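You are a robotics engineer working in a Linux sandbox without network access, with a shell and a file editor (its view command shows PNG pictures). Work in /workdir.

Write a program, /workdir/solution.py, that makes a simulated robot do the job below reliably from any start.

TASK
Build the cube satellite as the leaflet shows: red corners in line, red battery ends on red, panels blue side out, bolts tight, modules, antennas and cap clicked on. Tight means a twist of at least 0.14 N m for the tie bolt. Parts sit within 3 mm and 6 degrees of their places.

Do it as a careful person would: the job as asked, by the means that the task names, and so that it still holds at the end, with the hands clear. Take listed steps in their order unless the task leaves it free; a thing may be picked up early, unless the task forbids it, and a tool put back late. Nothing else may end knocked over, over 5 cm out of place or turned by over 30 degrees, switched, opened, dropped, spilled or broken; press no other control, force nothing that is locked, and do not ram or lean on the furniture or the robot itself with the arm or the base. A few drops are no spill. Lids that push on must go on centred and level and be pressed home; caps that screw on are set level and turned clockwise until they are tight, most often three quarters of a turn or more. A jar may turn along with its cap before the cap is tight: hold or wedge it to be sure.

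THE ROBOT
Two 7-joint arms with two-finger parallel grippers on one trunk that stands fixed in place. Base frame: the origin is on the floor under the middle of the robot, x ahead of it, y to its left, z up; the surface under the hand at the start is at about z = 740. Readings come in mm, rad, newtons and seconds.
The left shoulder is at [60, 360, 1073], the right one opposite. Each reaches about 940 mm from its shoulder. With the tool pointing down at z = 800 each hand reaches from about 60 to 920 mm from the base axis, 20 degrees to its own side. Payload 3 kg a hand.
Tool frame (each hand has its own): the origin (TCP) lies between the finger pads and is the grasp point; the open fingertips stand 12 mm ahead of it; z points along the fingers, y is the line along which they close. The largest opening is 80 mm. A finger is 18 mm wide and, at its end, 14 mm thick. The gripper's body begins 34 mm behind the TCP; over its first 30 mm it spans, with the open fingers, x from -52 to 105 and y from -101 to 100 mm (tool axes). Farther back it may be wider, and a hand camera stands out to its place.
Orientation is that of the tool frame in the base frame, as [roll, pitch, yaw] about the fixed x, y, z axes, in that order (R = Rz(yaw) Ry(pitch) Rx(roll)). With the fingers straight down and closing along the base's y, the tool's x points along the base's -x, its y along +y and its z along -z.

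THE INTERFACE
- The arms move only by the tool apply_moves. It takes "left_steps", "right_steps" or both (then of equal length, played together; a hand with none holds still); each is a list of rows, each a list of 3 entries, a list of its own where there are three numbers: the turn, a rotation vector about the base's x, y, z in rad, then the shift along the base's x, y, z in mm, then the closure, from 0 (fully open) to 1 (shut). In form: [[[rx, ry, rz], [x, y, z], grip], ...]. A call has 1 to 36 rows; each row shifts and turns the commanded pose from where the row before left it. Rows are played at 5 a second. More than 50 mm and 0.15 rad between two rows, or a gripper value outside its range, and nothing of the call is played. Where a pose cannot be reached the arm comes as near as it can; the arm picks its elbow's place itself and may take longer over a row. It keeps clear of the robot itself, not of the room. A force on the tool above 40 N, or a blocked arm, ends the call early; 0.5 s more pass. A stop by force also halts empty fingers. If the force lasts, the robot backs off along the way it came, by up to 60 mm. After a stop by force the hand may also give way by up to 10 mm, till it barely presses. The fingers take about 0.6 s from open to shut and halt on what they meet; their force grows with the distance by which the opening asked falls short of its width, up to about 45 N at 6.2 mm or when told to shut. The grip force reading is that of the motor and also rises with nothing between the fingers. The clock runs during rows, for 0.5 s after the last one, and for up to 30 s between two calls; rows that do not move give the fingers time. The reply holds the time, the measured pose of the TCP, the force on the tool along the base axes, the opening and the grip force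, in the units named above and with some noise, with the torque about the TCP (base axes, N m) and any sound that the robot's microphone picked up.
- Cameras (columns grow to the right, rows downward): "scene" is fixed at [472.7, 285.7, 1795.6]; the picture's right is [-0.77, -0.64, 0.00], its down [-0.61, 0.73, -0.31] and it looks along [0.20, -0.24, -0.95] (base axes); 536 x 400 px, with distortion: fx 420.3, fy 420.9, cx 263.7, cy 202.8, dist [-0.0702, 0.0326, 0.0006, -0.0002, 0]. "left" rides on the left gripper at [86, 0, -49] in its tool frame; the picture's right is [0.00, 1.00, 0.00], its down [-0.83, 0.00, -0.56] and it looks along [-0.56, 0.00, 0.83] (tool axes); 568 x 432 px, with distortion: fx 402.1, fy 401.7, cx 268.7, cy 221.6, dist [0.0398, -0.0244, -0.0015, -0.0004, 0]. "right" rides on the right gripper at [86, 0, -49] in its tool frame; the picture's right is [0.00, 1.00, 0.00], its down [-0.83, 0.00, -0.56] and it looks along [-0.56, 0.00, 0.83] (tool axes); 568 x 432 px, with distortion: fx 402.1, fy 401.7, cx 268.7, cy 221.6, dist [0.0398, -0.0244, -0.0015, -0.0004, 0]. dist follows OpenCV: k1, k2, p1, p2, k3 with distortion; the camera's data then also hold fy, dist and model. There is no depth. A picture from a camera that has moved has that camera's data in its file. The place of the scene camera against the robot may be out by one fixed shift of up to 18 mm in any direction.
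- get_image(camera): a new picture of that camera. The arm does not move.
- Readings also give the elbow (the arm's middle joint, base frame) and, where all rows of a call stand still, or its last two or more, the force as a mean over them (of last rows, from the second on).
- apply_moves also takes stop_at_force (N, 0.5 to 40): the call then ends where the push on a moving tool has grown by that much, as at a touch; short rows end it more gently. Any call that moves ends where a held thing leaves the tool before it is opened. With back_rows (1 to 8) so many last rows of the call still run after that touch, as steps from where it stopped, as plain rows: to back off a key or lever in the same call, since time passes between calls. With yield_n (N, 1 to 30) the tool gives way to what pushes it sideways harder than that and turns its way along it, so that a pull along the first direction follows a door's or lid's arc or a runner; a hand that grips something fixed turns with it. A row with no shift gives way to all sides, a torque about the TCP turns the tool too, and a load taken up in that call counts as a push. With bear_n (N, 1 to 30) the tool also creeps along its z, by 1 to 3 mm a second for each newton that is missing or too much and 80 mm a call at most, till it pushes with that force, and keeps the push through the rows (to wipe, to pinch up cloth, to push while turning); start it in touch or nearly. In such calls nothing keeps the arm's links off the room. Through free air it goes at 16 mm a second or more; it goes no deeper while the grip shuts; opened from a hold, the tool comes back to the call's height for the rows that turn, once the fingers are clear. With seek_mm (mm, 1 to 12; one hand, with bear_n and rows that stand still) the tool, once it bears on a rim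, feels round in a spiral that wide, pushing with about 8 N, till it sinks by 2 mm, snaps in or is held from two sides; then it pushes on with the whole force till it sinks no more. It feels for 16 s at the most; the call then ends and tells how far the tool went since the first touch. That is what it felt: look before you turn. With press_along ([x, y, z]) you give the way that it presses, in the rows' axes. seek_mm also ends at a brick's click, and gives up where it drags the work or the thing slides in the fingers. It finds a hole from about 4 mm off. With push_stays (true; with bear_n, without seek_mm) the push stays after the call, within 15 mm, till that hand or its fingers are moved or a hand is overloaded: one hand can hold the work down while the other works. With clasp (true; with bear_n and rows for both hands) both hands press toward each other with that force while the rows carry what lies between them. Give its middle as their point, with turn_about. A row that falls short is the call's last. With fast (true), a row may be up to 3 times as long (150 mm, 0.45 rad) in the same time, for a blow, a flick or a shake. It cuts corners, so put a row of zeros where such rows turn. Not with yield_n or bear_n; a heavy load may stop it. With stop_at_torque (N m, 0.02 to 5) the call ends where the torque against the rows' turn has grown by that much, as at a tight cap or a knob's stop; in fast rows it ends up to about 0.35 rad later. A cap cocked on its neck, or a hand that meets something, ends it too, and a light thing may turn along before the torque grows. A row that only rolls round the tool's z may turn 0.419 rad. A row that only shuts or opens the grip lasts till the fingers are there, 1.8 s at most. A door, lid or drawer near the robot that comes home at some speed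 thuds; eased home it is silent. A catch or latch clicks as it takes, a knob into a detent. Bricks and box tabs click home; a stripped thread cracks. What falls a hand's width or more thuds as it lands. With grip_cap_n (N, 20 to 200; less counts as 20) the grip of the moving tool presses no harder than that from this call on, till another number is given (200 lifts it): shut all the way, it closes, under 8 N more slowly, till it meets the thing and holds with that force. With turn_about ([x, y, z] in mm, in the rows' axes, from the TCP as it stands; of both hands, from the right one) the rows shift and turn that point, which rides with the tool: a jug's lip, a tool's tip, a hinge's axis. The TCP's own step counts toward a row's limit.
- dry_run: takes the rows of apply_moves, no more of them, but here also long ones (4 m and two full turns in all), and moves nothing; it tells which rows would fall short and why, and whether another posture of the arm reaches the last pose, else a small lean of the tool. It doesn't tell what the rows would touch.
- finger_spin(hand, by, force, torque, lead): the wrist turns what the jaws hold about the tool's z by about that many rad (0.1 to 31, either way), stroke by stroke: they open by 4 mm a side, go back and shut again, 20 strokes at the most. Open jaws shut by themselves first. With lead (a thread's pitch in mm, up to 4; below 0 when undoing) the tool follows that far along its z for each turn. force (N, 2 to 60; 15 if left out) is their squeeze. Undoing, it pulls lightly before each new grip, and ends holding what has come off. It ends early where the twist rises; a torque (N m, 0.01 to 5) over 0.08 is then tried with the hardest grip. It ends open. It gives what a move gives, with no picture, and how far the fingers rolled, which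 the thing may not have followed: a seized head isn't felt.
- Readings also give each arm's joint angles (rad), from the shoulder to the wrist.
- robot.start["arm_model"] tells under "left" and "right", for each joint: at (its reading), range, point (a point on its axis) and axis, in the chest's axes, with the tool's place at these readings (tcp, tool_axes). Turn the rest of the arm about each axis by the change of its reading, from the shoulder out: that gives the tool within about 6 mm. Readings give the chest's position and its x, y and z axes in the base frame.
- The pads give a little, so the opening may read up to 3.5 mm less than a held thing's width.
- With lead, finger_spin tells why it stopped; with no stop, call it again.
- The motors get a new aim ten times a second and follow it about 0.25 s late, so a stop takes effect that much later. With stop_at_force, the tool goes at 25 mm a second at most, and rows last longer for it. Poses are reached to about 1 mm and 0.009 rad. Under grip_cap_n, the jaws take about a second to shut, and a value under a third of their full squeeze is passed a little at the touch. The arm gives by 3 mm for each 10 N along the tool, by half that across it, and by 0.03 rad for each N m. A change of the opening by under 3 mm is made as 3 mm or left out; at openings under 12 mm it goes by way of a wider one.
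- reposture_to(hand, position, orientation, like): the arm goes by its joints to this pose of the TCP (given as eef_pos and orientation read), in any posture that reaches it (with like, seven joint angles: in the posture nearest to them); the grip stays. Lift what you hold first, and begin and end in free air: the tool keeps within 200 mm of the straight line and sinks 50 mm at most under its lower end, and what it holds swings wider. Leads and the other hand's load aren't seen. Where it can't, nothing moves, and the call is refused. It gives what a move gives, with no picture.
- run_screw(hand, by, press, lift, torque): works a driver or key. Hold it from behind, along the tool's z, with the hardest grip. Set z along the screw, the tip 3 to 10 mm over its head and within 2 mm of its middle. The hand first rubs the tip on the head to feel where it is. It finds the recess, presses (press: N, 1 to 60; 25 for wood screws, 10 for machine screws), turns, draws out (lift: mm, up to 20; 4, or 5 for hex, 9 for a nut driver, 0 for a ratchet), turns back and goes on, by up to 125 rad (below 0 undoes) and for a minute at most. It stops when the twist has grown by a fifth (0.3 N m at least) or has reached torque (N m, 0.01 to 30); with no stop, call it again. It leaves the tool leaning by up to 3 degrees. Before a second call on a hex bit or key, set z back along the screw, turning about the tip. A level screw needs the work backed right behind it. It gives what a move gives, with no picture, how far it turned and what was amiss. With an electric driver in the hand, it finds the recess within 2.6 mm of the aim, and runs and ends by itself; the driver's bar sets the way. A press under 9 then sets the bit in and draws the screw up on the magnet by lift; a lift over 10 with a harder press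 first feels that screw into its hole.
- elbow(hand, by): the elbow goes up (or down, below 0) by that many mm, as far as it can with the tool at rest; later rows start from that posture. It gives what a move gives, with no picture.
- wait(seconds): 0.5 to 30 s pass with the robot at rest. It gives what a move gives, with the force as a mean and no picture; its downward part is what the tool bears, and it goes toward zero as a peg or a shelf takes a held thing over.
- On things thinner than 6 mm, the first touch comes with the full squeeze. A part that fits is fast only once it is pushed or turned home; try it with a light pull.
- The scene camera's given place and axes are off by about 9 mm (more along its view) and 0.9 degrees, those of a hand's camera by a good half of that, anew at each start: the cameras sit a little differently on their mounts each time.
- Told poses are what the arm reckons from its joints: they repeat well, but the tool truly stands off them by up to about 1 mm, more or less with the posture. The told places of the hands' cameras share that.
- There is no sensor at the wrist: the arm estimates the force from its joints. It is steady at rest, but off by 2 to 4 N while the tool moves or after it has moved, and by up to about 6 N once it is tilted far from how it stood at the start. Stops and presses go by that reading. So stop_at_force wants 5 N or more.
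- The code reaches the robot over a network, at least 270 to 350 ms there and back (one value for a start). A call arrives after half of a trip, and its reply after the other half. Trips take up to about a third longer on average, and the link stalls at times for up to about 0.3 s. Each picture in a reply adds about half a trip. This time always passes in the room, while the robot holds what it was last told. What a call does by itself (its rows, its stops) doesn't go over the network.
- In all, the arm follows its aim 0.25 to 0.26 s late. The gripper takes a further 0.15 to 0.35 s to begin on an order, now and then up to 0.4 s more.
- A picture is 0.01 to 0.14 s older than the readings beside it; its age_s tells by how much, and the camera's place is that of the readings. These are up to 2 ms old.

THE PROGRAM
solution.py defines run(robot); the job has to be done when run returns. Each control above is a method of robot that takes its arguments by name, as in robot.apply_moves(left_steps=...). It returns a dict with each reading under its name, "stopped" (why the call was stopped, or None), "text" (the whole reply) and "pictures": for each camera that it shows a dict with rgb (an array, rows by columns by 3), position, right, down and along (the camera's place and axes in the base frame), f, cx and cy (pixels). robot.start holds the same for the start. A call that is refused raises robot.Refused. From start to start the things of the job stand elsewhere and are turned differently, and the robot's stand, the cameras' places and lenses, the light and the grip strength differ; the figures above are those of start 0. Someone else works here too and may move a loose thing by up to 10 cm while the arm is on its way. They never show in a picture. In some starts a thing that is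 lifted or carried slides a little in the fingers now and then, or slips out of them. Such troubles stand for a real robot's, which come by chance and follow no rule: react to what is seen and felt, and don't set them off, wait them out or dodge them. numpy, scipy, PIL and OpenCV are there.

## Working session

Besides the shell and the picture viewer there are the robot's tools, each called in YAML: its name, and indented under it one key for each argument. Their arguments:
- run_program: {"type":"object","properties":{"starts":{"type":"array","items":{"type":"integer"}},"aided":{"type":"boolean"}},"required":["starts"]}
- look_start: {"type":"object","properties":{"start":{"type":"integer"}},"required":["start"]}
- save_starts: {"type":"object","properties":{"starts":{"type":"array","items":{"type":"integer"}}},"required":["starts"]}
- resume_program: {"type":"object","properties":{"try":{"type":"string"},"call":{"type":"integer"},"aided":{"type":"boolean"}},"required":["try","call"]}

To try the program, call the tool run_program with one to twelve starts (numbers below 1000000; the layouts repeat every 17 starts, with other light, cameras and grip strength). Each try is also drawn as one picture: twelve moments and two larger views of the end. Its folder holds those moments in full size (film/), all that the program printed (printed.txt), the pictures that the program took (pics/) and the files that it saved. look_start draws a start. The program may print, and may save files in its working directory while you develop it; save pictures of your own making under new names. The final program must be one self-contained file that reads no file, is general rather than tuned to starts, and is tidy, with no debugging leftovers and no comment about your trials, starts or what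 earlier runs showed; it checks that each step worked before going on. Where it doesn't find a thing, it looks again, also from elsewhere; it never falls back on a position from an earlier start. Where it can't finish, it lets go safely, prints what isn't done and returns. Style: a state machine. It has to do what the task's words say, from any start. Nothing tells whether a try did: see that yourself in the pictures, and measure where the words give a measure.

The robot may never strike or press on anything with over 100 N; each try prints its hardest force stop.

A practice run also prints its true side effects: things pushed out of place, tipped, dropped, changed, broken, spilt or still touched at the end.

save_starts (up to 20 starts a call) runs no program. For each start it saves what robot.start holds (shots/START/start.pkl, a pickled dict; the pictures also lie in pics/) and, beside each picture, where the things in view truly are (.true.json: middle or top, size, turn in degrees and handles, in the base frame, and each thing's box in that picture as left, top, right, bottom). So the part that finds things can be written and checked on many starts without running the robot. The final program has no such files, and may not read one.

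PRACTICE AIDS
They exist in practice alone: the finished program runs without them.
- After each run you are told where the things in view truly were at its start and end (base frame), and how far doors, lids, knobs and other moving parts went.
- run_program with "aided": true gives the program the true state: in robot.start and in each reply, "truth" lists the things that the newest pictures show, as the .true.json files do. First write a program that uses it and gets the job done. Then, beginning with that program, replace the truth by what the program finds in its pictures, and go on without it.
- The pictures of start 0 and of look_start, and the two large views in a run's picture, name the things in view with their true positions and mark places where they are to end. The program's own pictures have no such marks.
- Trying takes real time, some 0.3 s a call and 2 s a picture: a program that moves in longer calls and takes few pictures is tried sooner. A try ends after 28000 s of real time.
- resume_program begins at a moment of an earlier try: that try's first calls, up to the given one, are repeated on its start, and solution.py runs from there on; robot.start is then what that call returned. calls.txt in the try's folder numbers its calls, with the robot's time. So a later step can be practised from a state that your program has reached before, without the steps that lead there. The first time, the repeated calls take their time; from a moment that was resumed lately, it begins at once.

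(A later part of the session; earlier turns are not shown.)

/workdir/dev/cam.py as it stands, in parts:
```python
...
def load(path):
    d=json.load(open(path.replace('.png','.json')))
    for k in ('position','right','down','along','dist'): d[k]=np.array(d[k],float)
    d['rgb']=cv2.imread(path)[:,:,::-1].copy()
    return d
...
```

```bash
cd /workdir; cat dev/t.py dev/t1.py dev/t6.py dev/arm0.py
```

```text
import pickle,glob,json,time,sys,os
for f in sorted(glob.glob('/workdir/src/[a-y]_*.py')): exec(compile(open(f).read(),f,'exec'))
np.set_printoptions(precision=2,suppress=True,linewidth=200)
def told(raw): return pose(raw['position'],np.array([raw['right'],raw['down'],raw['along']]).T)
def gain_of(raw):
    m=np.median(raw['rgb'][::4,::4].reshape(-1,3),axis=0); g=np.array([1,.97,.91])/m; return g/g.mean()
def mk(raw,gap=80,mount=MOUNT,off=0,gain=None):
    return Picture(raw,shifted(told(raw)@inv(MOUNT),-np.array(off)*np.ones(3)),mount,gain_of(raw) if gain is None else gain,gap)
def over(p,items,scene=[],z=3,pad=15,label='',size=None):
    pts=[];ok=[]
    for sh,T in items:
        e=Edges(p,sh,T,scene,2); pts.append(p.project(e.points)[0]); ok.append(e.matched())
    uv=np.vstack(pts); ok=np.concatenate(ok)
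    if len(uv)==0 or pad>500: lo,hi=np.array([0,0]),p.size
    else: lo=np.clip(uv.min(0)-pad,0,None).astype(int); hi=np.minimum(uv.max(0)+pad,p.size).astype(int)
    if size: z=size/max(hi-lo)
    im=cv2.resize(np.uint8(np.clip(p.rgb*150,0,255))[lo[1]:hi[1],lo[0]:hi[0]],None,fx=z,fy=z,interpolation=cv2.INTER_CUBIC)
    for q,o in zip((uv-lo+.5)*z-.5,ok): cv2.circle(im,(int(round(q[0])),int(round(q[1]))),1,(0,255,0) if o else (255,0,255),-1)
    im=np.ascontiguousarray(im[::-1,::-1]); cv2.putText(im,label,(3,12),0,0.45,(255,255,0),1); return im
def show(ims,cols,path='/workdir/tmp/m.png'):
    h=max(i.shape[0] for i in ims); w=max(i.shape[1] for i in ims)
    ims=[np.pad(i,((0,h-i.shape[0]),(0,w-i.shape[1]),(0,0))) for i in ims]
    while len(ims)%cols: ims.append(np.zeros_like(ims[0]))
    cv2.imwrite(path,np.vstack([np.hstack(ims[i:i+cols]) for i in range(0,len(ims),cols)])[:,:,::-1])
def fs(f): return 'none' if f.pose is None else '%s yaw %.1f tilt %.1f e %.2f c %.2f n %d'%(f.pose[:3,3],yaw_of(f.pose),tilt_of(f.pose),f.edges,f.colour,f.count)
exec(open('/workdir/dev/t.py').read())
t=time.time(); C=Catalogue(); print('cat',time.time()-t,{k:(len(v.edge),len(v.face),len(v.skin)) for k,v in vars(C).items()})
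LOG=pickle.load(open('/workdir/runs/006_start0/log.pkl','rb'))
OFF=dict(left=(.41,.51,-.1),right=(-.74,-1.16,-.58)); M={}
for h,idx in (('left',range(0,11)),('right',range(61,66))):
    ps=[mk(LOG[i]['pic'],off=OFF[h]) for i in idx]; loc=[];good=[]
    for p in ps:
        t=time.time(); f=search([p],C.jig,[at(z=22)],[]); t=time.time()-t
        if not f: print('none'); continue
        g=refine([p],C.jig,f[0].pose,[],LOOSE); print(len(f),'%.2fs'%t,fs(f[0]),'|',fs(g),'| 2nd %.2f'%(merit(f[1]) if len(f)>1 else 0))
        if g.edges>.6: loc.append(inv(p.camera)@g.pose); good.append(p); W=f[0].pose
    M[h],J=calibrate(good,C.jig,MOUNT,at(*W[:2,3],762,yaw_of(W)),loc)
    print(h,M[h][:3,3],1000*turn_of(MOUNT[:3,:3].T@M[h][:3,:3]),J[:3,3],yaw_of(J),[round(judge([p],C.jig,J,[]).edges,2) for p in good])
pickle.dump(M,open('/workdir/tmp/M0.pkl','wb'))
exec(open('/workdir/dev/t.py').read())
C=Catalogue()
LOG=pickle.load(open('/workdir/runs/006_start0/log.pkl','rb'))
OFF=dict(left=(.41,.51,-.1),right=(-.74,-1.16,-.58))
M={}
for h in OFF:
    x=np.load(f'/workdir/dev/he_{h}.npy'); M[h]=MOUNT@pose(x[:3],turn(x[3:6]))
G={h:gain_of(LOG[i]['pic']) for h,i in (('left',0),('right',41))}
V=[mk(l['pic'],l['gap'],M[l['hand']],OFF[l['hand']],G[l['hand']]) for l in LOG]
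def bounds_fit(items,shape,show_min=.15):
    """items: (picture, pose, scene). least squares on each solid's bounds"""
    n=len(shape.solids); A=[];b=[];w=[]
    for p,T,scene in items:
        e=Edges(p,shape,T,scene,4); miss,wt=e.misses(np.zeros(len(e.points)),2.0)
        loc=placed(inv(T),e.points); g=e.gain@T[:3,:3]
        for q,gg,m,ww in zip(loc,g,miss,wt):
            row=np.zeros((n,3,2)); 
            for k in range(n)[::-1]:
                d=q-shape.middle[k]; h=shape.half[k]
                if (abs(d)>h+.03).any(): continue
                if shape.is_round[k]:
                    r=norm(d[:2])
                    if abs(r-h[0])>.03: continue
                    row[k,0,0]=gg[:2]@d[:2]/r
                    if abs(abs(d[2])-h[2])<.01: row[k,2,int(d[2]>0)]=gg[2]
                    break
                on=abs(abs(d)-h)<.01
                if on.sum()<2: continue
                for a in np.flatnonzero(on): row[k,a,int(d[a]>0)]=gg[a]
                break
            A.append(row.ravel()); b.append(m); w.append(ww)
    A,b,w=map(np.array,(A,b,w)); x=np.zeros(A.shape[1])
    for it in range(6):
        ww=w/(1+((b-A@x)/(2.0 if it<2 else .6))**2); H=A.T*ww@A; x=np.linalg.solve(H+np.eye(len(x))*1.0,A.T@(ww*b))
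    x=x.reshape(n,3,2); N=np.diag(H).reshape(n,3,2)
    for k in range(n):
        lo,hi=shape.middle[k]-shape.half[k],shape.middle[k]+shape.half[k]; s=''
        for a in range(3):
            for j,v in enumerate((lo[a],hi[a])):
                if N[k,a,j]>15 and abs(x[k,a,j])>show_min:
                    s+=(' r %.2f>%.2f'%(shape.half[k,0],shape.half[k,0]+x[k,a,j]) if shape.is_round[k] and a==0 else ' %s %.2f>%.2f'%('xyz'[a],v,v+x[k,a,j]))
        if s: print('  ',k,shape.colour[k],shape.middle[k].round(0),s)
import pickle, time
import numpy as np, cv2
from scipy.spatial.transform import Rotation

UP = np.array([0.0, 0.0, 1.0])
DOWN = np.diag([-1.0, 1.0, -1.0])
SHOULDER = {'left': np.array([60.0, 360, 1073]), 'right': np.array([60.0, -360, 1073])}
CAM = np.array([86.0, 0, -49]); ALONG = np.array([-0.5624, 0, 0.8269])
norm = np.linalg.norm
def rot(v): return Rotation.from_rotvec(v).as_matrix()
def rotvec(R): return Rotation.from_matrix(R).as_rotvec()
def pose(p=(0, 0, 0), R=np.eye(3)):
    T = np.eye(4); T[:3, :3] = R; T[:3, 3] = p; return T
def flat(x, y, z, deg=0.0): return pose((x, y, z), rot(UP * np.radians(deg)))
def shifted(T, d):
    return pose(T[:3, 3] + d, T[:3, :3])
def hand(p, yaw=0.0, pitch=0.0, roll=0.0):
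    return pose(p, rot(UP * np.radians(yaw)) @ rot([np.radians(roll), 0, 0]) @ rot([0, np.radians(pitch), 0]) @ DOWN)
inv = np.linalg.inv

class Arm:
    def __init__(s, robot, name):
        s.robot, s.name = robot, name
        s.read(robot.start)
        s.grip = 0.0 if s.reply[name + '_gripper_force'] < 3 else 1.0
        if s.grip == 0: s.grip = float(np.clip(1 - s.gap / 80, 0, 1))
    def read(s, r):
        s.reply = r
        s.T = pose(r[s.name + '_eef_pos'], Rotation.from_euler('xyz', r[s.name + '_orientation']).as_matrix())
        s.gap = r[s.name + '_finger_gap']; s.force = np.array(r[s.name + '_contact_force'])
        return r
    @property
    def p(s): return s.T[:3, 3].copy()
    def split(s, T):
        z = T[:3, 2]; axis = np.cross(-UP, z)
        lean = axis / max(norm(axis), 1e-9) * np.arctan2(norm(axis), -z[2])
        U = rot(-lean) @ T[:3, :3] @ DOWN
        d = T[:3, 3] - 207 * z - SHOULDER[s.name]
        mid = np.arctan2(d[1], d[0]) + (-0.785 if s.name == 'left' else 0.785)
        return mid + (np.arctan2(U[1, 0], U[0, 0]) - mid + np.pi) % (2 * np.pi) - np.pi, lean
    def slack(s, T):
        z = T[:3, 2]; A = T[:3, 3] - 207 * z - SHOULDER[s.name]; a = A @ z
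        return 719 - np.hypot(a, norm(A - a * z) - 88)
    def rows(s, A, B, step=45.0):
        (ya, la), (yb, lb) = s.split(A), s.split(B)
        d = B[:3, 3] - A[:3, 3]
        n = int(max(1, np.ceil(norm(d) / step), np.ceil((abs(yb - ya) + norm(lb - la)) / 0.14)))
        Rs = [rot(la + (lb - la) * f) @ rot(UP * (ya + (yb - ya) * f)) for f in np.linspace(0, 1, n + 1)]
        return [[rotvec(b @ a.T).tolist(), (d / n).tolist(), s.grip] for a, b in zip(Rs, Rs[1:])]
    def still(s, n): return [[[0, 0, 0], [0, 0, 0], s.grip]] * n
    def play(s, rows, **kw):
        for i in range(0, len(rows), 36):
            r = s.read(s.robot.apply_moves(**{s.name + '_steps': rows[i:i + 36]}, **kw))
            if r['stopped']: break
        return r
    def go(s, *way, step=45.0, rest=1, gap=None, **kw):
        if gap is not None: s.grip = 1 - gap / 80
        rows = []
        for A, B in zip((s.T,) + way, way): rows += s.rows(A, B, step)
        return s.play(rows + s.still(rest), **kw)
    def jaws(s, gap, **kw):
        s.grip = 1 - gap / 80
        return s.play(s.still(3), **kw)
    def exact(s, T, tol=0.35, n=5):
        for i in range(n):
            if norm(s.p - T[:3, 3]) < tol: break
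            s.go(T)
    def over(s, T, z, **kw):
        a = s.T.copy(); a[2, 3] = max(z, a[2, 3]); b = T.copy(); b[2, 3] = max(z, b[2, 3])
        return s.go(a, b, T, **kw)

LOG = []; T00 = time.time()
OUT = open('out.txt', 'w')
np.set_printoptions(precision=2, suppress=True, linewidth=200)
def P(*a): print(*a, file=OUT, flush=True)
def S(A, tag):
    r = A.reply; n = A.name
    P(tag, n[0], "rt %.0f" % (time.time() - T00), "t", r["time"], 'p', r[n+'_eef_pos'], 'o', r[n+'_orientation'], 'F', r[n+'_contact_force'], 'T', r[n+'_ft_torque'], 'gap', r[n+'_finger_gap'], 'gf', r[n+'_gripper_force'], [l[:130] for l in r['text'].split('\n') if not l.startswith(('left_', 'right_', 'time', 'chest')) and 'joints allow' not in l])
def snap(A, tag, *names):
    r = A.robot.get_image(camera=A.name)
    LOG.append(dict(tag=tag, hand=A.name, pic=r['pictures'][A.name], T=A.T.copy(), gap=A.gap, truth=r.get('truth')))
    pickle.dump(LOG, open('log.pkl', 'wb'))
    t = r.get('truth') or []
    if isinstance(t, dict): t = t.get('things', [])
    for th in t:
        if any(n in th['name'] for n in names): P('   truth', tag, th['name'], th.get('centre'), th.get('yaw'), th.get('tilt'))
def eye(target, dist, yaw=0, pitch=0, roll=0):
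    T = hand((0, 0, 0), yaw, pitch, roll); T[:3, 3] = np.array(target, float) - T[:3, :3] @ (CAM + ALONG * dist); return T
JIG = flat(770, 100, 762)
def things(r):
    t = r.get('truth') or []
    return t.get('things', []) if isinstance(t, dict) else t
def find(r, name, near=(0, 0, 0)):
    l = [t for t in things(r) if name in t['name']]
    return min(l, key=lambda t: norm(np.subtract(t['centre'], near))) if l else None
def where(A, name, near, yaw=0):
    A.over(eye(near, 220, yaw, 5), 900)
    t = find(A.robot.get_image(camera=A.name), name, near)
    P('where', name, t['centre'], t['yaw'])
    return flat(*t['centre'][:2], 740, t['yaw'] + 90)
```

View /workdir/start0/pics/000_scene.png

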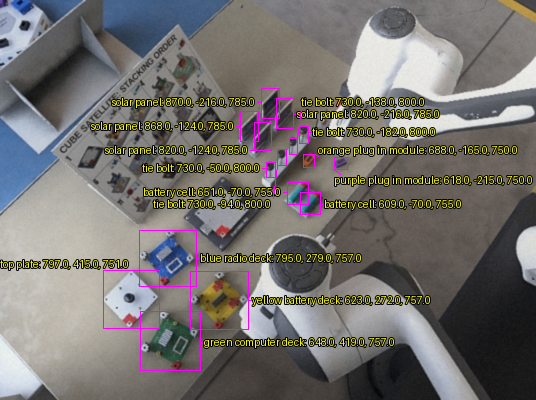

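```bash
cd /workdir; ls runs/021_start3 runs/021_start3/film runs/018_start3; cat dev/x8.py; cat dev/x6.py | head -80; ls shots/3 shots/3/pics
```

```text
runs/018_start3:
calls.txt
film
film.png
log.pkl
out.txt
pics
printed.txt
solution.py

runs/021_start3:
calls.txt
film
film.png
out.txt
pics
printed.txt
solution.py

runs/021_start3/film:
00_0s.png
01_0s.png
02_0s.png
03_0s.png
04_0s.png
05_0s.png
06_5s.png
07_5s.png
08_5s.png
09_5s.png
10_5s.png
11_5s.png
def run(robot):
    R = Arm(robot, 'right'); L = Arm(robot, 'left')
    def dry(A, tag, *way):
        rows = []
        for a, b in zip((A.T,) + way, way): rows += A.rows(a, b, 150)
        rows = [[rotvec(rot(b[0]) @ rot(a[0])).tolist(), np.add(a[1], b[1]).tolist(), 0] for a, b in zip(rows[::2], rows[1::2] + A.still(1))]
        t = time.time(); r = robot.dry_run(**{A.name + '_steps': rows})
        P(tag, len(rows), 'slack %.0f' % A.slack(way[-1]), '%.1fs' % (time.time() - t), {k: v for k, v in r.items() if k != 'pictures'})
    dry(R, 'other arm', hand((724, 100, 920), 180, 25))
    L.go(hand((400, 520, 1000)))
    dry(R, 'ok', hand((724, 100, 920), 180, 25))
    dry(R, 'far', hand((824, 100, 920), 180, 0))
    dry(R, 'right slot', hand((860, -216, 830), 180, 30), hand((770, 54, 925), 270, 30))
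    dry(R, 'yaw', hand((700, -100, 900), 0, 0), hand((700, -100, 900), -110, 0))
    dry(R, 'yaw', hand((700, -100, 900), 180, 0), hand((700, -100, 900), 240, 0))
    P(robot.start['arm_model']['right'])
def lowest(lean):
    a = np.radians(lean); return np.array([12 * np.sin(a) - 9 * np.cos(a), 0, -12 * np.cos(a) - 9 * np.sin(a)])
def panel(R, c, lean, D, tag):
    G = hand((-3.5 * np.sin(np.radians(lean)), 0, 41.5 - 12), 180, lean)
    Pn = flat(*c)
    P('slack', R.slack(Pn @ G), R.slack(shifted(D @ G, UP * 95)), R.slack(shifted(D @ G, UP * 30)))
    R.over(shifted(Pn @ G, UP * 40), 930, gap=80); S(R, 'above'); snap(R, 'above panel', 'panel')
    R.go(Pn @ G, step=12, stop_at_force=8); S(R, 'at')
    R.jaws(0); S(R, 'shut')
    R.go(shifted(R.T, UP * 60), step=15); S(R, 'lift'); snap(R, 'held ' + tag, 'panel')
    R.over(shifted(D @ G, UP * 92), 935); S(R, 'over'); snap(R, 'over slot ' + tag, 'panel')
    t = find(R.reply if things(R.reply) else R.robot.get_image(camera='right'), 'panel', R.p)
    for off in (0, 0.8, -0.8, 1.6, -1.6, 2.4, -2.4):
        T = D @ flat(off, 0, 0) @ G
        R.go(shifted(T, UP * 88)); R.go(shifted(T, UP * 78), step=2, stop_at_force=5); S(R, 'try %g' % off)
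        if not R.reply['stopped']: break
        if off == 0: snap(R, 'blocked', 'panel')
    else: return False
    snap(R, 'entered', 'panel')
    R.go(shifted(T, UP * 28), step=4, stop_at_force=7); S(R, 'down'); snap(R, 'down', 'panel')
    R.jaws(80); R.go(shifted(R.T, UP * 60)); S(R, 'up'); snap(R, 'left', 'panel', 'deck')
    return True
def run(robot):
    L = Arm(robot, 'left'); R = Arm(robot, 'right')
    R.jaws(42); R.go(shifted(R.T, UP * 30)); S(R, 'up')
    T = hand(np.array([744, 100, 850]) - lowest(12), 0, -12)
    R.go(T, gap=0, rest=4); S(R, 'over'); snap(R, 'to push', 'purple')
    R.go(shifted(T, -UP * 20), step=2, stop_at_force=28); S(R, 'push'); snap(R, 'pushed', 'purple', 'deck')
    R.go(shifted(R.T, UP * 60))
    if panel(R, (868, -124, 785.5), 20, JIG @ flat(-46.4, 0, 41.5), 'near'):
        panel(R, (870, -216, 785.5), 30, JIG @ flat(0, -46.4, 41.5, 90), 'right')
shots/3:
pics
start.pkl

shots/3/pics:
000_left.json
000_left.png
000_left.true.json
000_right.json
000_right.png
000_right.true.json
000_scene.json
000_scene.png
000_scene.true.json
```

```bash
cd /workdir; cat shots/3/pics/000_scene.true.json | python3 -c "
import json,sys
d=json.load(sys.stdin)
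for t in (d if isinstance(d,list) else d['things']): print({k:v for k,v in t.items() if k not in ('box',)})
"; python3 -c "
import pickle
s=pickle.load(open('/workdir/shots/3/start.pkl','rb'))
print({k:v for k,v in s.items() if k not in ('pictures','truth','arm_model','text')}); print(s['arm_model']['right']); print({k:{a:b for a,b in v.items() if a!='rgb'} for k,v in s['pictures'].items()})"; cat runs/018_start3/printed.txt | head -30; cat dev/x7.py
```

```text
{'name': 'yellow battery deck', 'centre': [619.0, 250.0, 757.0], 'size': [100.0, 100.0, 33.0], 'yaw': -80.0, 'tilt': 0, 'foot_top_z': [740.0, 773.0]}
{'name': 'green computer deck', 'centre': [643.0, 448.0, 757.0], 'size': [100.0, 100.0, 33.0], 'yaw': -103.0, 'tilt': 0, 'foot_top_z': [740.0, 773.0]}
{'name': 'blue radio deck', 'centre': [807.0, 290.0, 757.0], 'size': [100.0, 100.0, 33.0], 'yaw': -111.0, 'tilt': 0, 'foot_top_z': [740.0, 773.0]}
{'name': 'top plate', 'centre': [801.0, 467.0, 751.0], 'size': [100.0, 100.0, 22.0], 'yaw': -106.0, 'tilt': 0, 'foot_top_z': [740.0, 762.0]}
{'name': 'battery cell', 'centre': [609.0, -70.0, 755.0], 'size': [65.0, 18.0, 18.0], 'yaw': -90.0, 'tilt': 0, 'foot_top_z': [746.0, 764.0]}
{'name': 'battery cell', 'centre': [651.0, -69.0, 755.0], 'size': [65.0, 18.0, 18.0], 'yaw': -92.0, 'tilt': 0, 'foot_top_z': [746.0, 764.0]}
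{'name': 'solar panel', 'centre': [820.0, -124.0, 785.0], 'size': [71.0, 2.0, 83.0], 'yaw': -90.0, 'tilt': 2, 'foot_top_z': [744.0, 827.0]}
{'name': 'solar panel', 'centre': [820.0, -216.0, 785.0], 'size': [71.0, 2.0, 83.0], 'yaw': -90.0, 'tilt': 2, 'foot_top_z': [744.0, 827.0]}
{'name': 'solar panel', 'centre': [868.0, -124.0, 785.0], 'size': [71.0, 2.0, 83.0], 'yaw': -90.0, 'tilt': 2, 'foot_top_z': [744.0, 827.0]}
{'name': 'solar panel', 'centre': [870.0, -216.0, 785.0], 'size': [71.0, 2.0, 83.0], 'yaw': -90.0, 'tilt': 2, 'foot_top_z': [744.0, 827.0]}
{'name': 'orange plug in module', 'centre': [654.0, -171.0, 750.0], 'size': [30.0, 16.0, 21.0], 'yaw': -62.0, 'tilt': 0, 'foot_top_z': [740.0, 761.0]}
{'name': 'purple plug in module', 'centre': [598.0, -179.0, 750.0], 'size': [30.0, 16.0, 21.0], 'yaw': -87.0, 'tilt': 0, 'foot_top_z': [740.0, 761.0]}
{'name': 'tie bolt', 'centre': [730.0, -50.0, 800.0], 'size': [20.0, 20.0, 112.0], 'yaw': -90.0, 'tilt': 1, 'foot_top_z': [744.0, 856.0]}
{'name': 'tie bolt', 'centre': [730.0, -94.0, 800.0], 'size': [20.0, 20.0, 112.0], 'yaw': -90.0, 'tilt': 1, 'foot_top_z': [744.0, 856.0]}
{'name': 'tie bolt', 'centre': [730.0, -138.0, 800.0], 'size': [20.0, 20.0, 112.0], 'yaw': -90.0, 'tilt': 1, 'foot_top_z': [744.0, 856.0]}
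{'name': 'tie bolt', 'centre': [730.0, -182.0, 800.0], 'size': [20.0, 20.0, 112.0], 'yaw': -90.0, 'tilt': 1, 'foot_top_z': [744.0, 856.0]}
{'stopped': None, 'time': 0.0, 'left_eef_pos': [501.3, 170.4, 1078.3], 'left_orientation': [-3.141, 0.0, 3.142], 'left_contact_force': [0.0, 0.0, 0.0], 'left_ft_torque': [0.0, 0.0, 0.0], 'left_finger_gap': 80.1, 'left_gripper_force': 0.1, 'left_joint angles': [0.295, -0.208, 0.105, 2.283, 0.024, 1.065, 0.386], 'left_elbow': [72.0, 346.9, 1398.9], 'right_eef_pos': [634.8, -231.5, 1051.7], 'right_orientation': [-3.141, 0.0, -3.141], 'right_contact_force': [0.0, 0.0, 0.0], 'right_ft_torque': [0.0, 0.0, 0.0], 'right_finger_gap': 80.1, 'right_gripper_force': 0.0, 'right_joint angles': [0.141, 0.141, 0.082, 1.941, -0.012, 1.059, 0.229], 'right_elbow': [182.9, -336.0, 1374.0], 'chest position': [-0.1, 0.1, 1073.1], 'chest axes': [[1.0, -0.0004, 0.0], [0.0004, 1.0, 0.0], [0.0, 0.0, 1.0]]}
{'at': [0.14137, 0.14067, 0.08203, 1.94133, -0.01274, 1.06011, 0.22916], 'range': [[-2.86234, 2.86234], [-1.72788, 1.72788], [-2.86234, 2.86234], [0.10472, 3.03687], [-2.86234, 2.86234], [-0.57596, 3.12414], [-3.64774, 2.07694]], 'point': [[60.0, -360.0, 0.0], [60.0, -360.0, 0.0], [103.8, -353.8, 312.9], [183.5, -335.6, 301.4], [549.3, -251.4, 185.6], [549.3, -251.4, 185.6], [635.0, -231.4, 78.6]], 'axis': [[0.0, 0.0, 1.0], [-0.1409, 0.99, 0.0], [0.1387, 0.0197, 0.9901], [-0.2208, 0.9753, 0.0115], [0.8496, 0.1981, -0.4888], [-0.2269, 0.9739, 0.0004], [-0.0001, 0.0004, -1.0]], 'slides': [False, False, False, False, False, False, False], 'tcp': [634.9, -231.4, -21.4], 'tool_axes': [[-1.0, 0.0003, 0.0001], [0.0003, 1.0, 0.0004], [-0.0001, 0.0004, -1.0]]}
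{'scene': {'position': array([ 380. , -946.3, 1580.3]), 'right': array([ 0.9549, -0.2968,  0.    ]), 'down': array([-0.1849, -0.5949, -0.7822]), 'along': array([ 0.2322,  0.747 , -0.623 ]), 'f': 497.5, 'cx': 263.7, 'cy': 202.8, 'fy': 498.2, 'dist': array([-0.0702,  0.0326,  0.0006, -0.0002,  0.    ]), 'model': 'radial', 'age_s': 0.033}, 'right': {'position': array([ 548.1, -232.9, 1100.2]), 'right': array([1.3e-03, 1.0e+00, 1.0e-04]), 'down': array([ 0.8263, -0.0011,  0.5633]), 'along': array([ 5.633e-01, -6.000e-04, -8.263e-01]), 'f': 402.1, 'cx': 268.7, 'cy': 221.6, 'fy': 401.7, 'dist': array([ 0.0398, -0.0244, -0.0015, -0.0004,  0.    ]), 'model': 'radial', 'age_s': 0.035}, 'left': {'position': array([ 415.6,  170.9, 1127.4]), 'right': array([ 6.e-04,  1.e+00, -1.e-04]), 'down': array([ 8.260e-01, -4.000e-04,  5.635e-01]), 'along': array([ 5.635e-01, -4.000e-04, -8.261e-01]), 'f': 402.1, 'cx': 268.7, 'cy': 221.6, 'fy': 401.7, 'dist': array([ 0.0398, -0.0244, -0.0015, -0.0004,  0.    ]), 'model': 'radial', 'age_s': 0.029}}
def lowest(lean):
    a = np.radians(lean); return np.array([12 * np.sin(a) - 9 * np.cos(a), 0, -12 * np.cos(a) - 9 * np.sin(a)])
def panel(R, c, lean, D, tag):
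    G = hand((-3.5 * np.sin(np.radians(lean)), 0, 41.5 - 12), 180, lean)
    Pn = flat(*c)
    P('slack', R.slack(Pn @ G), R.slack(shifted(D @ G, UP * 95)), R.slack(shifted(D @ G, UP * 30)))
    R.over(shifted(Pn @ G, UP * 40), 930, gap=80); S(R, 'above'); snap(R, 'above panel', 'panel')
    R.go(Pn @ G, step=12, stop_at_force=8); S(R, 'at')
    R.jaws(0); S(R, 'shut')
    R.go(shifted(R.T, UP * 60), step=15); S(R, 'lift'); snap(R, 'held ' + tag, 'panel')
    R.over(shifted(D @ G, UP * 92), 935); S(R, 'over'); snap(R, 'over slot ' + tag, 'panel')
    t = find(R.reply if things(R.reply) else R.robot.get_image(camera='right'), 'panel', R.p)
    for off in (0, 0.8, -0.8, 1.6, -1.6, 2.4, -2.4):
        T = D @ flat(off, 0, 0) @ G
        R.go(shifted(T, UP * 88)); R.go(shifted(T, UP * 78), step=2, stop_at_force=5); S(R, 'try %g' % off)
        if not R.reply['stopped']: break
        if off == 0: snap(R, 'blocked', 'panel')
    else: return False
    snap(R, 'entered', 'panel')
    R.go(shifted(T, UP * 28), step=4, stop_at_force=7); S(R, 'down'); snap(R, 'down', 'panel')
    R.jaws(80); R.go(shifted(R.T, UP * 60)); S(R, 'up'); snap(R, 'left', 'panel', 'deck')
    return True

def flip(R, c):
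    G = hand((0, 0, 41.5 - 8), 180)
    Pn = flat(*c)
    R.over(shifted(Pn @ G, UP * 40), 930, gap=80)
    R.go(Pn @ G, step=12, stop_at_force=8); R.jaws(0); S(R, 'shut')
    R.go(shifted(R.T, UP * 25), step=15); snap(R, 'flip held', 'panel')
    T = Pn @ hand((0, 0, 41.5 - 8), 0)
    R.go(shifted(T, UP * 22)); S(R, 'turned'); snap(R, 'turned', 'panel')
    R.go(shifted(T, -UP * 2), step=3, stop_at_force=6); S(R, 'down')
    if R.p[2] > T[2, 3] + 5:
        R.play(R.still(4), bear_n=6, seek_mm=4); S(R, 'seek')
    R.jaws(80); R.go(shifted(R.T, UP * 50)); snap(R, 'flipped', 'panel')
def bolt(L, y, hole, lean):
    B = flat(730, y, 849.5)
    G = hand((0, 0, 5), -35, -lean)
    P('slack', L.slack(B @ G), L.slack(shifted(B @ G, UP * 110)))
    L.over(shifted(B @ G, UP * 30), 920, gap=30); snap(L, 'above bolt')
    L.go(B @ G, step=12, stop_at_force=8); L.jaws(0); S(L, 'shut')
    L.go(shifted(L.T, UP * 115), step=20); S(L, 'lift'); snap(L, 'held bolt')
    D = JIG @ flat(*hole, 90 + 105.5)
    L.go(shifted(D @ G, UP * 4)); S(L, 'over'); snap(L, 'over hole')
    L.go(shifted(D @ G, -UP * 8), step=2, stop_at_force=5); S(L, 'enter')
    if L.reply['stopped']:
        L.play(L.still(4), bear_n=5, seek_mm=4, press_along=[0, 0, -1]); S(L, 'seek')
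    L.go(shifted(L.T, -UP * 95), step=5, stop_at_force=7); S(L, 'down'); snap(L, 'bolt down')
    L.jaws(30); L.go(shifted(L.T, UP * 30)); snap(L, 'bolt left', 'bolt')
    t = find(L.robot.get_image(camera='left'), 'bolt', D[:3, 3])
    H = hand((*D[:2, 3], t['centre'][2] + 56 + 1), 0, -2.5)
    L.go(shifted(H, UP * 25)); L.go(H, step=10, stop_at_force=8); S(L, 'at head')
    for i in range(3):
        L.read(L.robot.finger_spin(hand='left', by=20, force=15, torque=0.2, lead=1.0)); S(L, 'spin'); P(L.reply['text'][-400:]); snap(L, 'spun', 'bolt')
        if L.reply['stopped']: break
    L.grip = 1 - L.gap / 80
    L.go(shifted(L.T, UP * 40))
def run(robot):
    L = Arm(robot, 'left'); R = Arm(robot, 'right')
    flip(R, (820, -216, 785.5))
    panel(R, (820, -216, 785.5), 32, JIG @ flat(46.4, 0, 41.5), 'far')
    flip(R, (820, -124, 785.5))
    panel(R, (820, -124, 785.5), 38, JIG @ flat(0, 46.4, 41.5, 90), 'left')
    R.over(hand((600, -250, 950)), 950)
    Y = where(L, 'top', (801, 467, 750))
    G = hand((0, 0, 19.5))
    L.over(shifted(Y @ G, UP * 40), 880, gap=40)
    L.go(Y @ G, step=15, stop_at_force=8); L.jaws(0); S(L, 'shut')
    L.go(shifted(L.T, UP * 70), step=20); snap(L, 'held top', 'top')
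    D = JIG @ flat(0, 0, 84)
    L.over(shifted(D @ G, UP * 9), 890); S(L, 'over'); snap(L, 'over jig', 'top')
    L.go(shifted(D @ G, -UP * 3), step=2, stop_at_force=6); S(L, 'down')
    L.jaws(40); L.go(shifted(L.T, UP * 80)); snap(L, 'top placed', 'top')
    bolt(L, -182, (43, -43), 20)
    bolt(L, -50, (-43, 43), 0)
```

View /workdir/runs/018_start3/film.png

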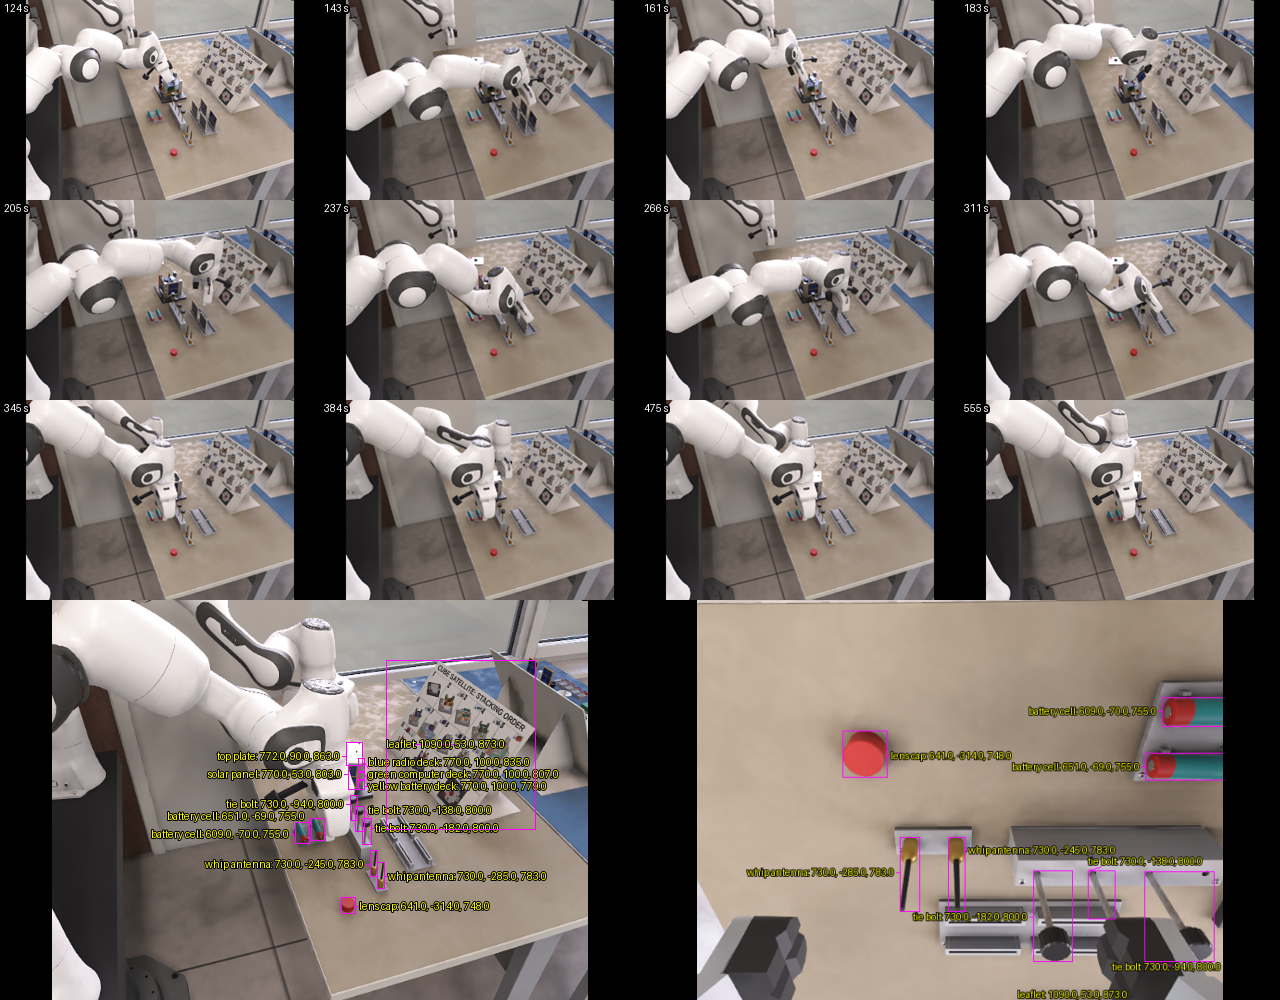

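```bash
cd /workdir; cut -c1-200 runs/018_start3/out.txt | sed -e 's/ T \[[^]]*\]//' | awk 'NR>14' | cut -c1-175 | head -75; cat runs/014_start0/printed.txt | head; cat runs/013_start0/printed.txt | head -20
```

```text
   truth flipped solar panel [724.0, 99.0, 803.0] -90.0 0
   truth flipped solar panel [770.0, 53.0, 803.0] 0.0 0
slack 116.39017842802116 6.155579688218722 2.7345075014600297
above r rt 223 t 237.0 p [816.6, -216.0, 854.0] o [-3.138, -0.557, 0.002] F [-0.1, -0.2, 0.8] gap 80.1 gf 0.0 []
   truth above panel solar panel [820.0, -124.0, 785.0] -90.0 2
   truth above panel solar panel [823.0, -216.0, 785.0] 90.0 3
   truth above panel solar panel [724.0, 99.0, 803.0] -90.0 0
   truth above panel solar panel [770.0, 53.0, 803.0] 0.0 0
at r rt 227 t 240.0 p [818.7, -215.8, 815.8] o [-3.14, -0.56, -0.005] F [-0.5, 2.0, 1.9] gap 80.1 gf 0.1 []
shut r rt 230 t 241.8 p [818.7, -215.8, 815.6] o [-3.14, -0.56, -0.005] F [-0.5, 2.1, 1.6] gap 70.6 gf 21.8 []
lift r rt 233 t 243.6 p [818.5, -216.1, 875.9] o [-3.14, -0.56, -0.005] F [0.8, 1.7, 0.4] gap 70.6 gf 22.0 []
   truth held far solar panel [820.0, -124.0, 785.0] -90.0 2
   truth held far solar panel [823.0, -216.0, 846.0] 90.0 3
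   truth held far solar panel [724.0, 99.0, 803.0] -90.0 0
   truth held far solar panel [770.0, 53.0, 803.0] 0.0 0
over r rt 239 t 247.4 p [814.2, 100.1, 924.6] o [3.14, -0.56, 0.005] F [-0.3, 2.2, -1.0] gap 70.6 gf 21.6 []
   truth over slot far solar panel [820.0, -124.0, 785.0] -90.0 2
   truth over slot far solar panel [819.0, 100.0, 895.0] 90.0 3
   truth over slot far solar panel [724.0, 99.0, 803.0] -90.0 0
   truth over slot far solar panel [770.0, 53.0, 803.0] 0.0 0
try 0 r rt 245 t 251.2 p [814.5, 100.1, 910.6] o [3.14, -0.56, 0.005] F [1.6, -0.3, 1.6] gap 70.6 gf 22.1 []
   truth entered solar panel [820.0, -124.0, 785.0] -90.0 2
   truth entered solar panel [819.0, 100.0, 881.0] 90.0 3
   truth entered solar panel [724.0, 99.0, 803.0] -90.0 0
   truth entered solar panel [770.0, 53.0, 803.0] 0.0 0
down r rt 263 t 255.2 p [814.9, 100.0, 862.1] o [3.141, -0.555, 0.0] F [-1.9, -0.1, 2.1] gap 70.6 gf 21.8 []
   truth down solar panel [820.0, -124.0, 785.0] -90.0 2
   truth down solar panel [819.0, 100.0, 832.0] 90.0 4
   truth down solar panel [725.0, 99.0, 803.0] -90.0 1
   truth down solar panel [771.0, 53.0, 804.0] 0.0 1
up r rt 282 t 258.7 p [814.8, 100.0, 920.6] o [3.141, -0.555, 0.0] F [2.0, -0.9, 0.2] gap 80.1 gf 0.1 []
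   truth left yellow battery deck [770.0, 100.0, 779.0] -90.0 0
   truth left green computer deck [770.0, 100.0, 807.0] -90.0 0
   truth left blue radio deck [770.0, 100.0, 835.0] -90.0 0
   truth left solar panel [820.0, -124.0, 785.0] -90.0 2
   truth left solar panel [816.0, 100.0, 803.0] 90.0 0
   truth left solar panel [723.0, 99.0, 803.0] -90.0 0
   truth left solar panel [770.0, 53.0, 803.0] 0.0 0
shut r rt 289 t 266.4 p [819.9, -124.5, 819.2] o [3.142, 0.0, -0.004] F [0.2, 2.0, 1.1] gap 70.6 gf 22.2 []
   truth flip held solar panel [820.0, -125.0, 810.0] -90.0 2
   truth flip held solar panel [816.0, 100.0, 803.0] 90.0 0
   truth flip held solar panel [723.0, 99.0, 803.0] -90.0 0
   truth flip held solar panel [770.0, 53.0, 803.0] 0.0 0
turned r rt 301 t 273.8 p [820.4, -124.4, 842.9] o [3.141, 0.002, -3.135] F [0.0, 2.6, 1.8] gap 70.6 gf 21.8 []
   truth turned solar panel [821.0, -125.0, 809.0] 91.0 2
   truth turned solar panel [816.0, 100.0, 803.0] 90.0 0
   truth turned solar panel [723.0, 99.0, 803.0] -90.0 0
   truth turned solar panel [770.0, 53.0, 803.0] 0.0 0
down r rt 306 t 276.1 p [820.3, -124.5, 835.0] o [-3.141, 0.002, 3.14] F [0.0, 2.6, 1.7] gap 70.6 gf 22.2 ["stopped in row 5 (right hand): the force on the tool changed by as 
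seek r rt 338 t 294.7 p [818.9, -124.6, 817.9] o [3.141, 0.007, -3.103] F [2.1, -2.6, 5.5] gap 70.6 gf 22.2 ['the right tool went since the first touch: [-2.1, -0.1, -1.7]']
   truth flipped solar panel [819.0, -125.0, 785.0] 90.0 4
   truth flipped solar panel [816.0, 100.0, 803.0] 90.0 0
   truth flipped solar panel [723.0, 99.0, 803.0] -90.0 0
   truth flipped solar panel [770.0, 53.0, 803.0] 0.0 0
slack 100.751914443533 -0.677786846056847 -3.809079088241333
above r rt 349 t 305.7 p [816.3, -123.9, 854.8] o [-3.138, -0.658, 0.003] F [0.4, 1.3, 0.3] gap 80.1 gf 0.0 []
   truth above panel solar panel [819.0, -125.0, 785.0] 90.0 4
   truth above panel solar panel [816.0, 100.0, 803.0] 90.0 0
   truth above panel solar panel [723.0, 99.0, 803.0] -90.0 0
   truth above panel solar panel [770.0, 53.0, 803.0] 0.0 0
at r rt 352 t 308.3 p [818.5, -123.3, 834.5] o [3.138, -0.658, 0.009] F [0.0, 1.8, 0.4] gap 80.1 gf 0.0 ["stopped in row 4 (right hand): the force on the tool changed by as mu
shut r rt 354 t 310.6 p [818.3, -123.6, 834.9] o [3.14, -0.658, 0.002] F [3.4, 1.8, 1.3] gap 70.0 gf 21.9 []
lift r rt 357 t 312.3 p [817.9, -123.9, 894.1] o [3.14, -0.663, 0.002] F [-0.4, 2.0, 0.9] gap 70.0 gf 21.6 []
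   truth held left solar panel [819.0, -124.0, 845.0] 90.0 4
   truth held left solar panel [816.0, 100.0, 803.0] 90.0 0
   truth held left solar panel [723.0, 99.0, 803.0] -90.0 0
   truth held left solar panel [770.0, 53.0, 803.0] 0.0 0
over r rt 375 t 323.2 p [768.3, 142.8, 925.6] o [3.138, -0.667, 1.573] F [1.5, 1.9, 1.6] gap 70.0 gf 22.1 []
   truth over slot left solar panel [768.0, 136.0, 876.0] 180.0 6
   truth over slot left solar panel [816.0, 100.0, 803.0] 90.0 0
   truth over slot left solar panel [723.0, 99.0, 803.0] -90.0 0
   truth over slot left solar panel [770.0, 53.0, 803.0] 0.0 0
try 0 r rt 381 t 327.0 p [769.2, 142.7, 911.0] o [-3.14, -0.661, 1.572] F [-0.1, 1.1, 1.5] gap 70.0 gf 21.6 []
   truth entered solar panel [769.0, 134.0, 862.0] -180.0 10
   truth entered solar panel [816.0, 100.0, 803.0] 90.0 0
events pans8 [12, 12, 0]
events X6 X20
```

```bash
cd /workdir; python3 - <<'E'
import json,glob,pickle,numpy as np
for s in range(17):
    th={}
    for f in glob.glob(f'shots/{s}/pics/*.true.json'):
        d=json.load(open(f))
        for t in (d if isinstance(d,list) else d['things']): th[(t['name'],tuple(t['centre']))]=t
    print(s,[(k[0][:6],[int(v) for v in k[1][:2]],int(t['yaw'])+90) for k,t in th.items() if k[0][:3] in('lea','len','ora','pur','top','blu')], [t['size'] for k,t in th.items() if k[0][:3]=='lea'])
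E
```

```text
0 [('blue r', [795, 279], -8), ('top pl', [797, 415], -1), ('orange', [688, -165], 3), ('purple', [618, -215], -23)] []
1 [('blue r', [779, 287], -22), ('top pl', [837, 447], 3), ('orange', [663, -137], 28), ('purple', [643, -191], 15)] []
2 [('blue r', [835, 269], -12), ('top pl', [798, 426], 17), ('orange', [666, -190], -18), ('purple', [568, -153], 5)] []
3 [('blue r', [807, 290], -21), ('top pl', [801, 467], -16), ('orange', [654, -171], 28), ('purple', [598, -179], 3)] []
4 [('blue r', [822, 287], -18), ('top pl', [797, 463], -12), ('orange', [644, -181], -12), ('purple', [577, -258], 13)] []
5 [('blue r', [750, 274], -2), ('top pl', [792, 446], 1), ('orange', [685, -216], -11), ('purple', [656, -147], -28)] []
6 [('blue r', [804, 275], -15), ('top pl', [802, 457], -22), ('orange', [618, -161], -20), ('purple', [668, -262], 12)] []
7 [('blue r', [871, 262], 7), ('top pl', [852, 421], -23), ('orange', [644, -183], 0), ('purple', [600, -231], -21)] []
8 [('blue r', [789, 280], 9), ('top pl', [844, 417], -19), ('orange', [663, -194], 20), ('purple', [616, -194], -28)] []
9 [('blue r', [775, 294], -18), ('top pl', [863, 459], 2), ('orange', [670, -178], -30), ('purple', [577, -233], 0)] []
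10 [('blue r', [872, 267], 12), ('top pl', [822, 429], -27), ('orange', [682, -180], 14), ('purple', [632, -183], 0)] []
11 [('blue r', [882, 250], -3), ('top pl', [825, 467], 27), ('orange', [617, -170], -23), ('purple', [660, -239], -37)] []
12 [('blue r', [812, 276], 0), ('top pl', [799, 472], 38), ('orange', [676, -170], 4), ('purple', [684, -237], -36)] []
13 [('blue r', [817, 328], 7), ('top pl', [860, 460], -10), ('orange', [623, -183], 32), ('purple', [598, -232], 6)] []
14 [('blue r', [819, 249], -9), ('top pl', [801, 480], 35), ('orange', [677, -211], 10), ('purple', [581, -225], 12)] []
15 [('blue r', [772, 287], 0), ('top pl', [935, 419], -16), ('orange', [650, -180], -17), ('purple', [613, -146], -4)] []
16 [('blue r', [877, 263], 11), ('top pl', [855, 443], 32), ('orange', [678, -148], 25), ('purple', [605, -220], -38)] []
```

```bash
cd /workdir; ls runs/018_start3/pics | head -8; cat runs/018_start3/pics/$(ls runs/018_start3/pics | grep json | sed -n 4p) | head -c 700; echo; head -5 runs/018_start3/calls.txt; python3 - <<'E'
import pickle,numpy as np,cv2
ims=[]
for s in range(17):
    st=pickle.load(open(f'/workdir/shots/{s}/start.pkl','rb'))
    row=[]
    for h in ('left','right'):
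        p=st['pictures'][h]; row.append(cv2.resize(p['rgb'][::-1,::-1],(213,162),interpolation=cv2.INTER_AREA))
        if s<17: print(s,h[0],np.round(p['position']-np.array(st[h+'_eef_pos']),1),np.round(p['along'],3),p['f'],p['rgb'].shape[:2],np.median(p['rgb'].reshape(-1,3),axis=0),end=' | ')
    print()
    ims.append(np.hstack(row))
ims.append(ims[0]*0)
cv2.imwrite('/workdir/tmp/m.png',np.vstack([np.hstack(ims[i:i+3]) for i in range(0,18,3)])[:,:,::-1])
E
```

```text
138_right.json
138_right.png
145_right.json
145_right.png
148_right.json
148_right.png
153_right.json
153_right.png
{"position": [735.8, -217.3, 917.9], "right": [0.0005, 1.0, -0.0058], "down": [0.8279, 0.0029, 0.5609], "along": [0.5609, -0.005, -0.8279], "f": 402.1, "cx": 268.7, "cy": 221.6, "fy": 401.7, "dist": [0.0398, -0.0244, -0.0015, -0.0004, 0], "model": "radial", "age_s": 0.03}
1 2.3 s apply_moves
2 2.6 s get_image
3 6.9 s apply_moves
4 9.5 s apply_moves
5 11.3 s apply_moves
0 l [-85.3   0.6  48.8] [ 0.562 -0.001 -0.827] 402.1 (432, 568) [124. 119. 115.] | 0 r [-86.8  -1.1  48.5] [ 0.562 -0.    -0.827] 402.1 (432, 568) [137. 133. 126.] | 
1 l [-86.   -0.5  48.9] [ 0.563 -0.001 -0.826] 402.1 (432, 568) [144. 139. 134.] | 1 r [-85.8   1.2  48.5] [ 0.563 -0.001 -0.826] 402.1 (432, 568) [137. 134. 127.] | 
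2 l [-86.4   0.1  49.3] [ 0.563 -0.    -0.827] 402.1 (432, 568) [168. 160. 152.] | 2 r [-84.8   0.3  48.6] [ 0.563 -0.001 -0.827] 402.1 (432, 568) [156. 149. 139.] | 
3 l [-85.7   0.5  49.1] [ 0.564 -0.    -0.826] 402.1 (432, 568) [151. 143. 135.] | 3 r [-86.7  -1.4  48.5] [ 0.563 -0.001 -0.826] 402.1 (432, 568) [163. 148. 135.] | 
4 l [-86.1  -0.4  49. ] [ 0.561 -0.001 -0.828] 402.1 (432, 568) [146. 135. 117.] | 4 r [-85.9   1.2  48.4] [ 0.563  0.001 -0.826] 402.1 (432, 568) [143. 127. 110.] | 
5 l [-85.9   0.   48.9] [ 0.564  0.    -0.826] 402.1 (432, 568) [146. 136. 125.] | 5 r [-86.6  -0.8  48.5] [ 0.562 -0.002 -0.827] 402.1 (432, 568) [167. 169. 161.] | 
6 l [-86.5  -0.4  49. ] [ 0.563 -0.    -0.826] 402.1 (432, 568) [149. 139. 130.] | 6 r [-85.2   0.4  48.7] [ 0.563  0.001 -0.826] 402.1 (432, 568) [146. 138. 130.] | 
7 l [-85.6  -0.5  49.1] [ 0.562  0.002 -0.827] 402.1 (432, 568) [133. 129. 122.] | 7 r [-87.1   0.   48.8] [ 0.563  0.    -0.826] 402.1 (432, 568) [147. 144. 136.] | 
8 l [-85.5   0.4  49.1] [ 0.563 -0.002 -0.827] 402.1 (432, 568) [128. 118. 106.] | 8 r [-87.5   0.   48.4] [ 0.563 -0.001 -0.826] 402.1 (432, 568) [139. 136. 127.] | 
9 l [-86.5   0.   48.8] [ 0.562 -0.001 -0.827] 402.1 (432, 568) [89. 88. 86.] | 9 r [-84.9   0.1  48.6] [ 0.562 -0.001 -0.827] 402.1 (432, 568) [144. 137. 128.] | 
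10 l [-86.6   0.1  48.5] [ 0.562 -0.    -0.827] 402.1 (432, 568) [157. 145. 130.] | 10 r [-85.2  -0.3  48.6] [ 0.561 -0.    -0.828] 402.1 (432, 568) [139. 121. 109.] | 
11 l [-85.7  -0.5  49. ] [ 0.562 -0.001 -0.827] 402.1 (432, 568) [149. 144. 142.] | 11 r [-86.6   1.1  48.7] [ 0.561 -0.003 -0.828] 402.1 (432, 568) [161. 150. 149.] | 
12 l [-85.3  -0.3  49. ] [ 0.562 -0.002 -0.827] 402.1 (432, 568) [105.  96.  85.] | 12 r [-87.    0.5  48.8] [ 0.563 -0.001 -0.827] 402.1 (432, 568) [135. 128. 120.] | 
13 l [-86.4   0.4  49.3] [ 0.562 -0.001 -0.827] 402.1 (432, 568) [164. 154. 141.] | 13 r [-84.9  -0.6  48.7] [ 0.564 -0.001 -0.826] 402.1 (432, 568) [171. 165. 153.] | 
14 l [-86.2  -0.3  49.1] [ 0.562  0.    -0.827] 402.1 (432, 568) [156. 162. 164.] | 14 r [-83.9   0.6  46.1] [ 0.562 -0.    -0.827] 402.1 (432, 568) [129. 126. 120.] | 
15 l [-86.4   0.5  49.1] [ 0.561  0.    -0.828] 402.1 (432, 568) [115. 108.  92.] | 15 r [-85.4  -0.6  48.6] [ 0.563  0.    -0.827] 402.1 (432, 568) [123. 114. 104.] | 
16 l [-86.3   0.3  49. ] [ 0.562 -0.001 -0.827] 402.1 (432, 568) [178. 162. 147.] | 16 r [-85.   -0.7  48.5] [ 0.562 -0.002 -0.827] 402.1 (432, 568) [131. 118. 108.] | 
```

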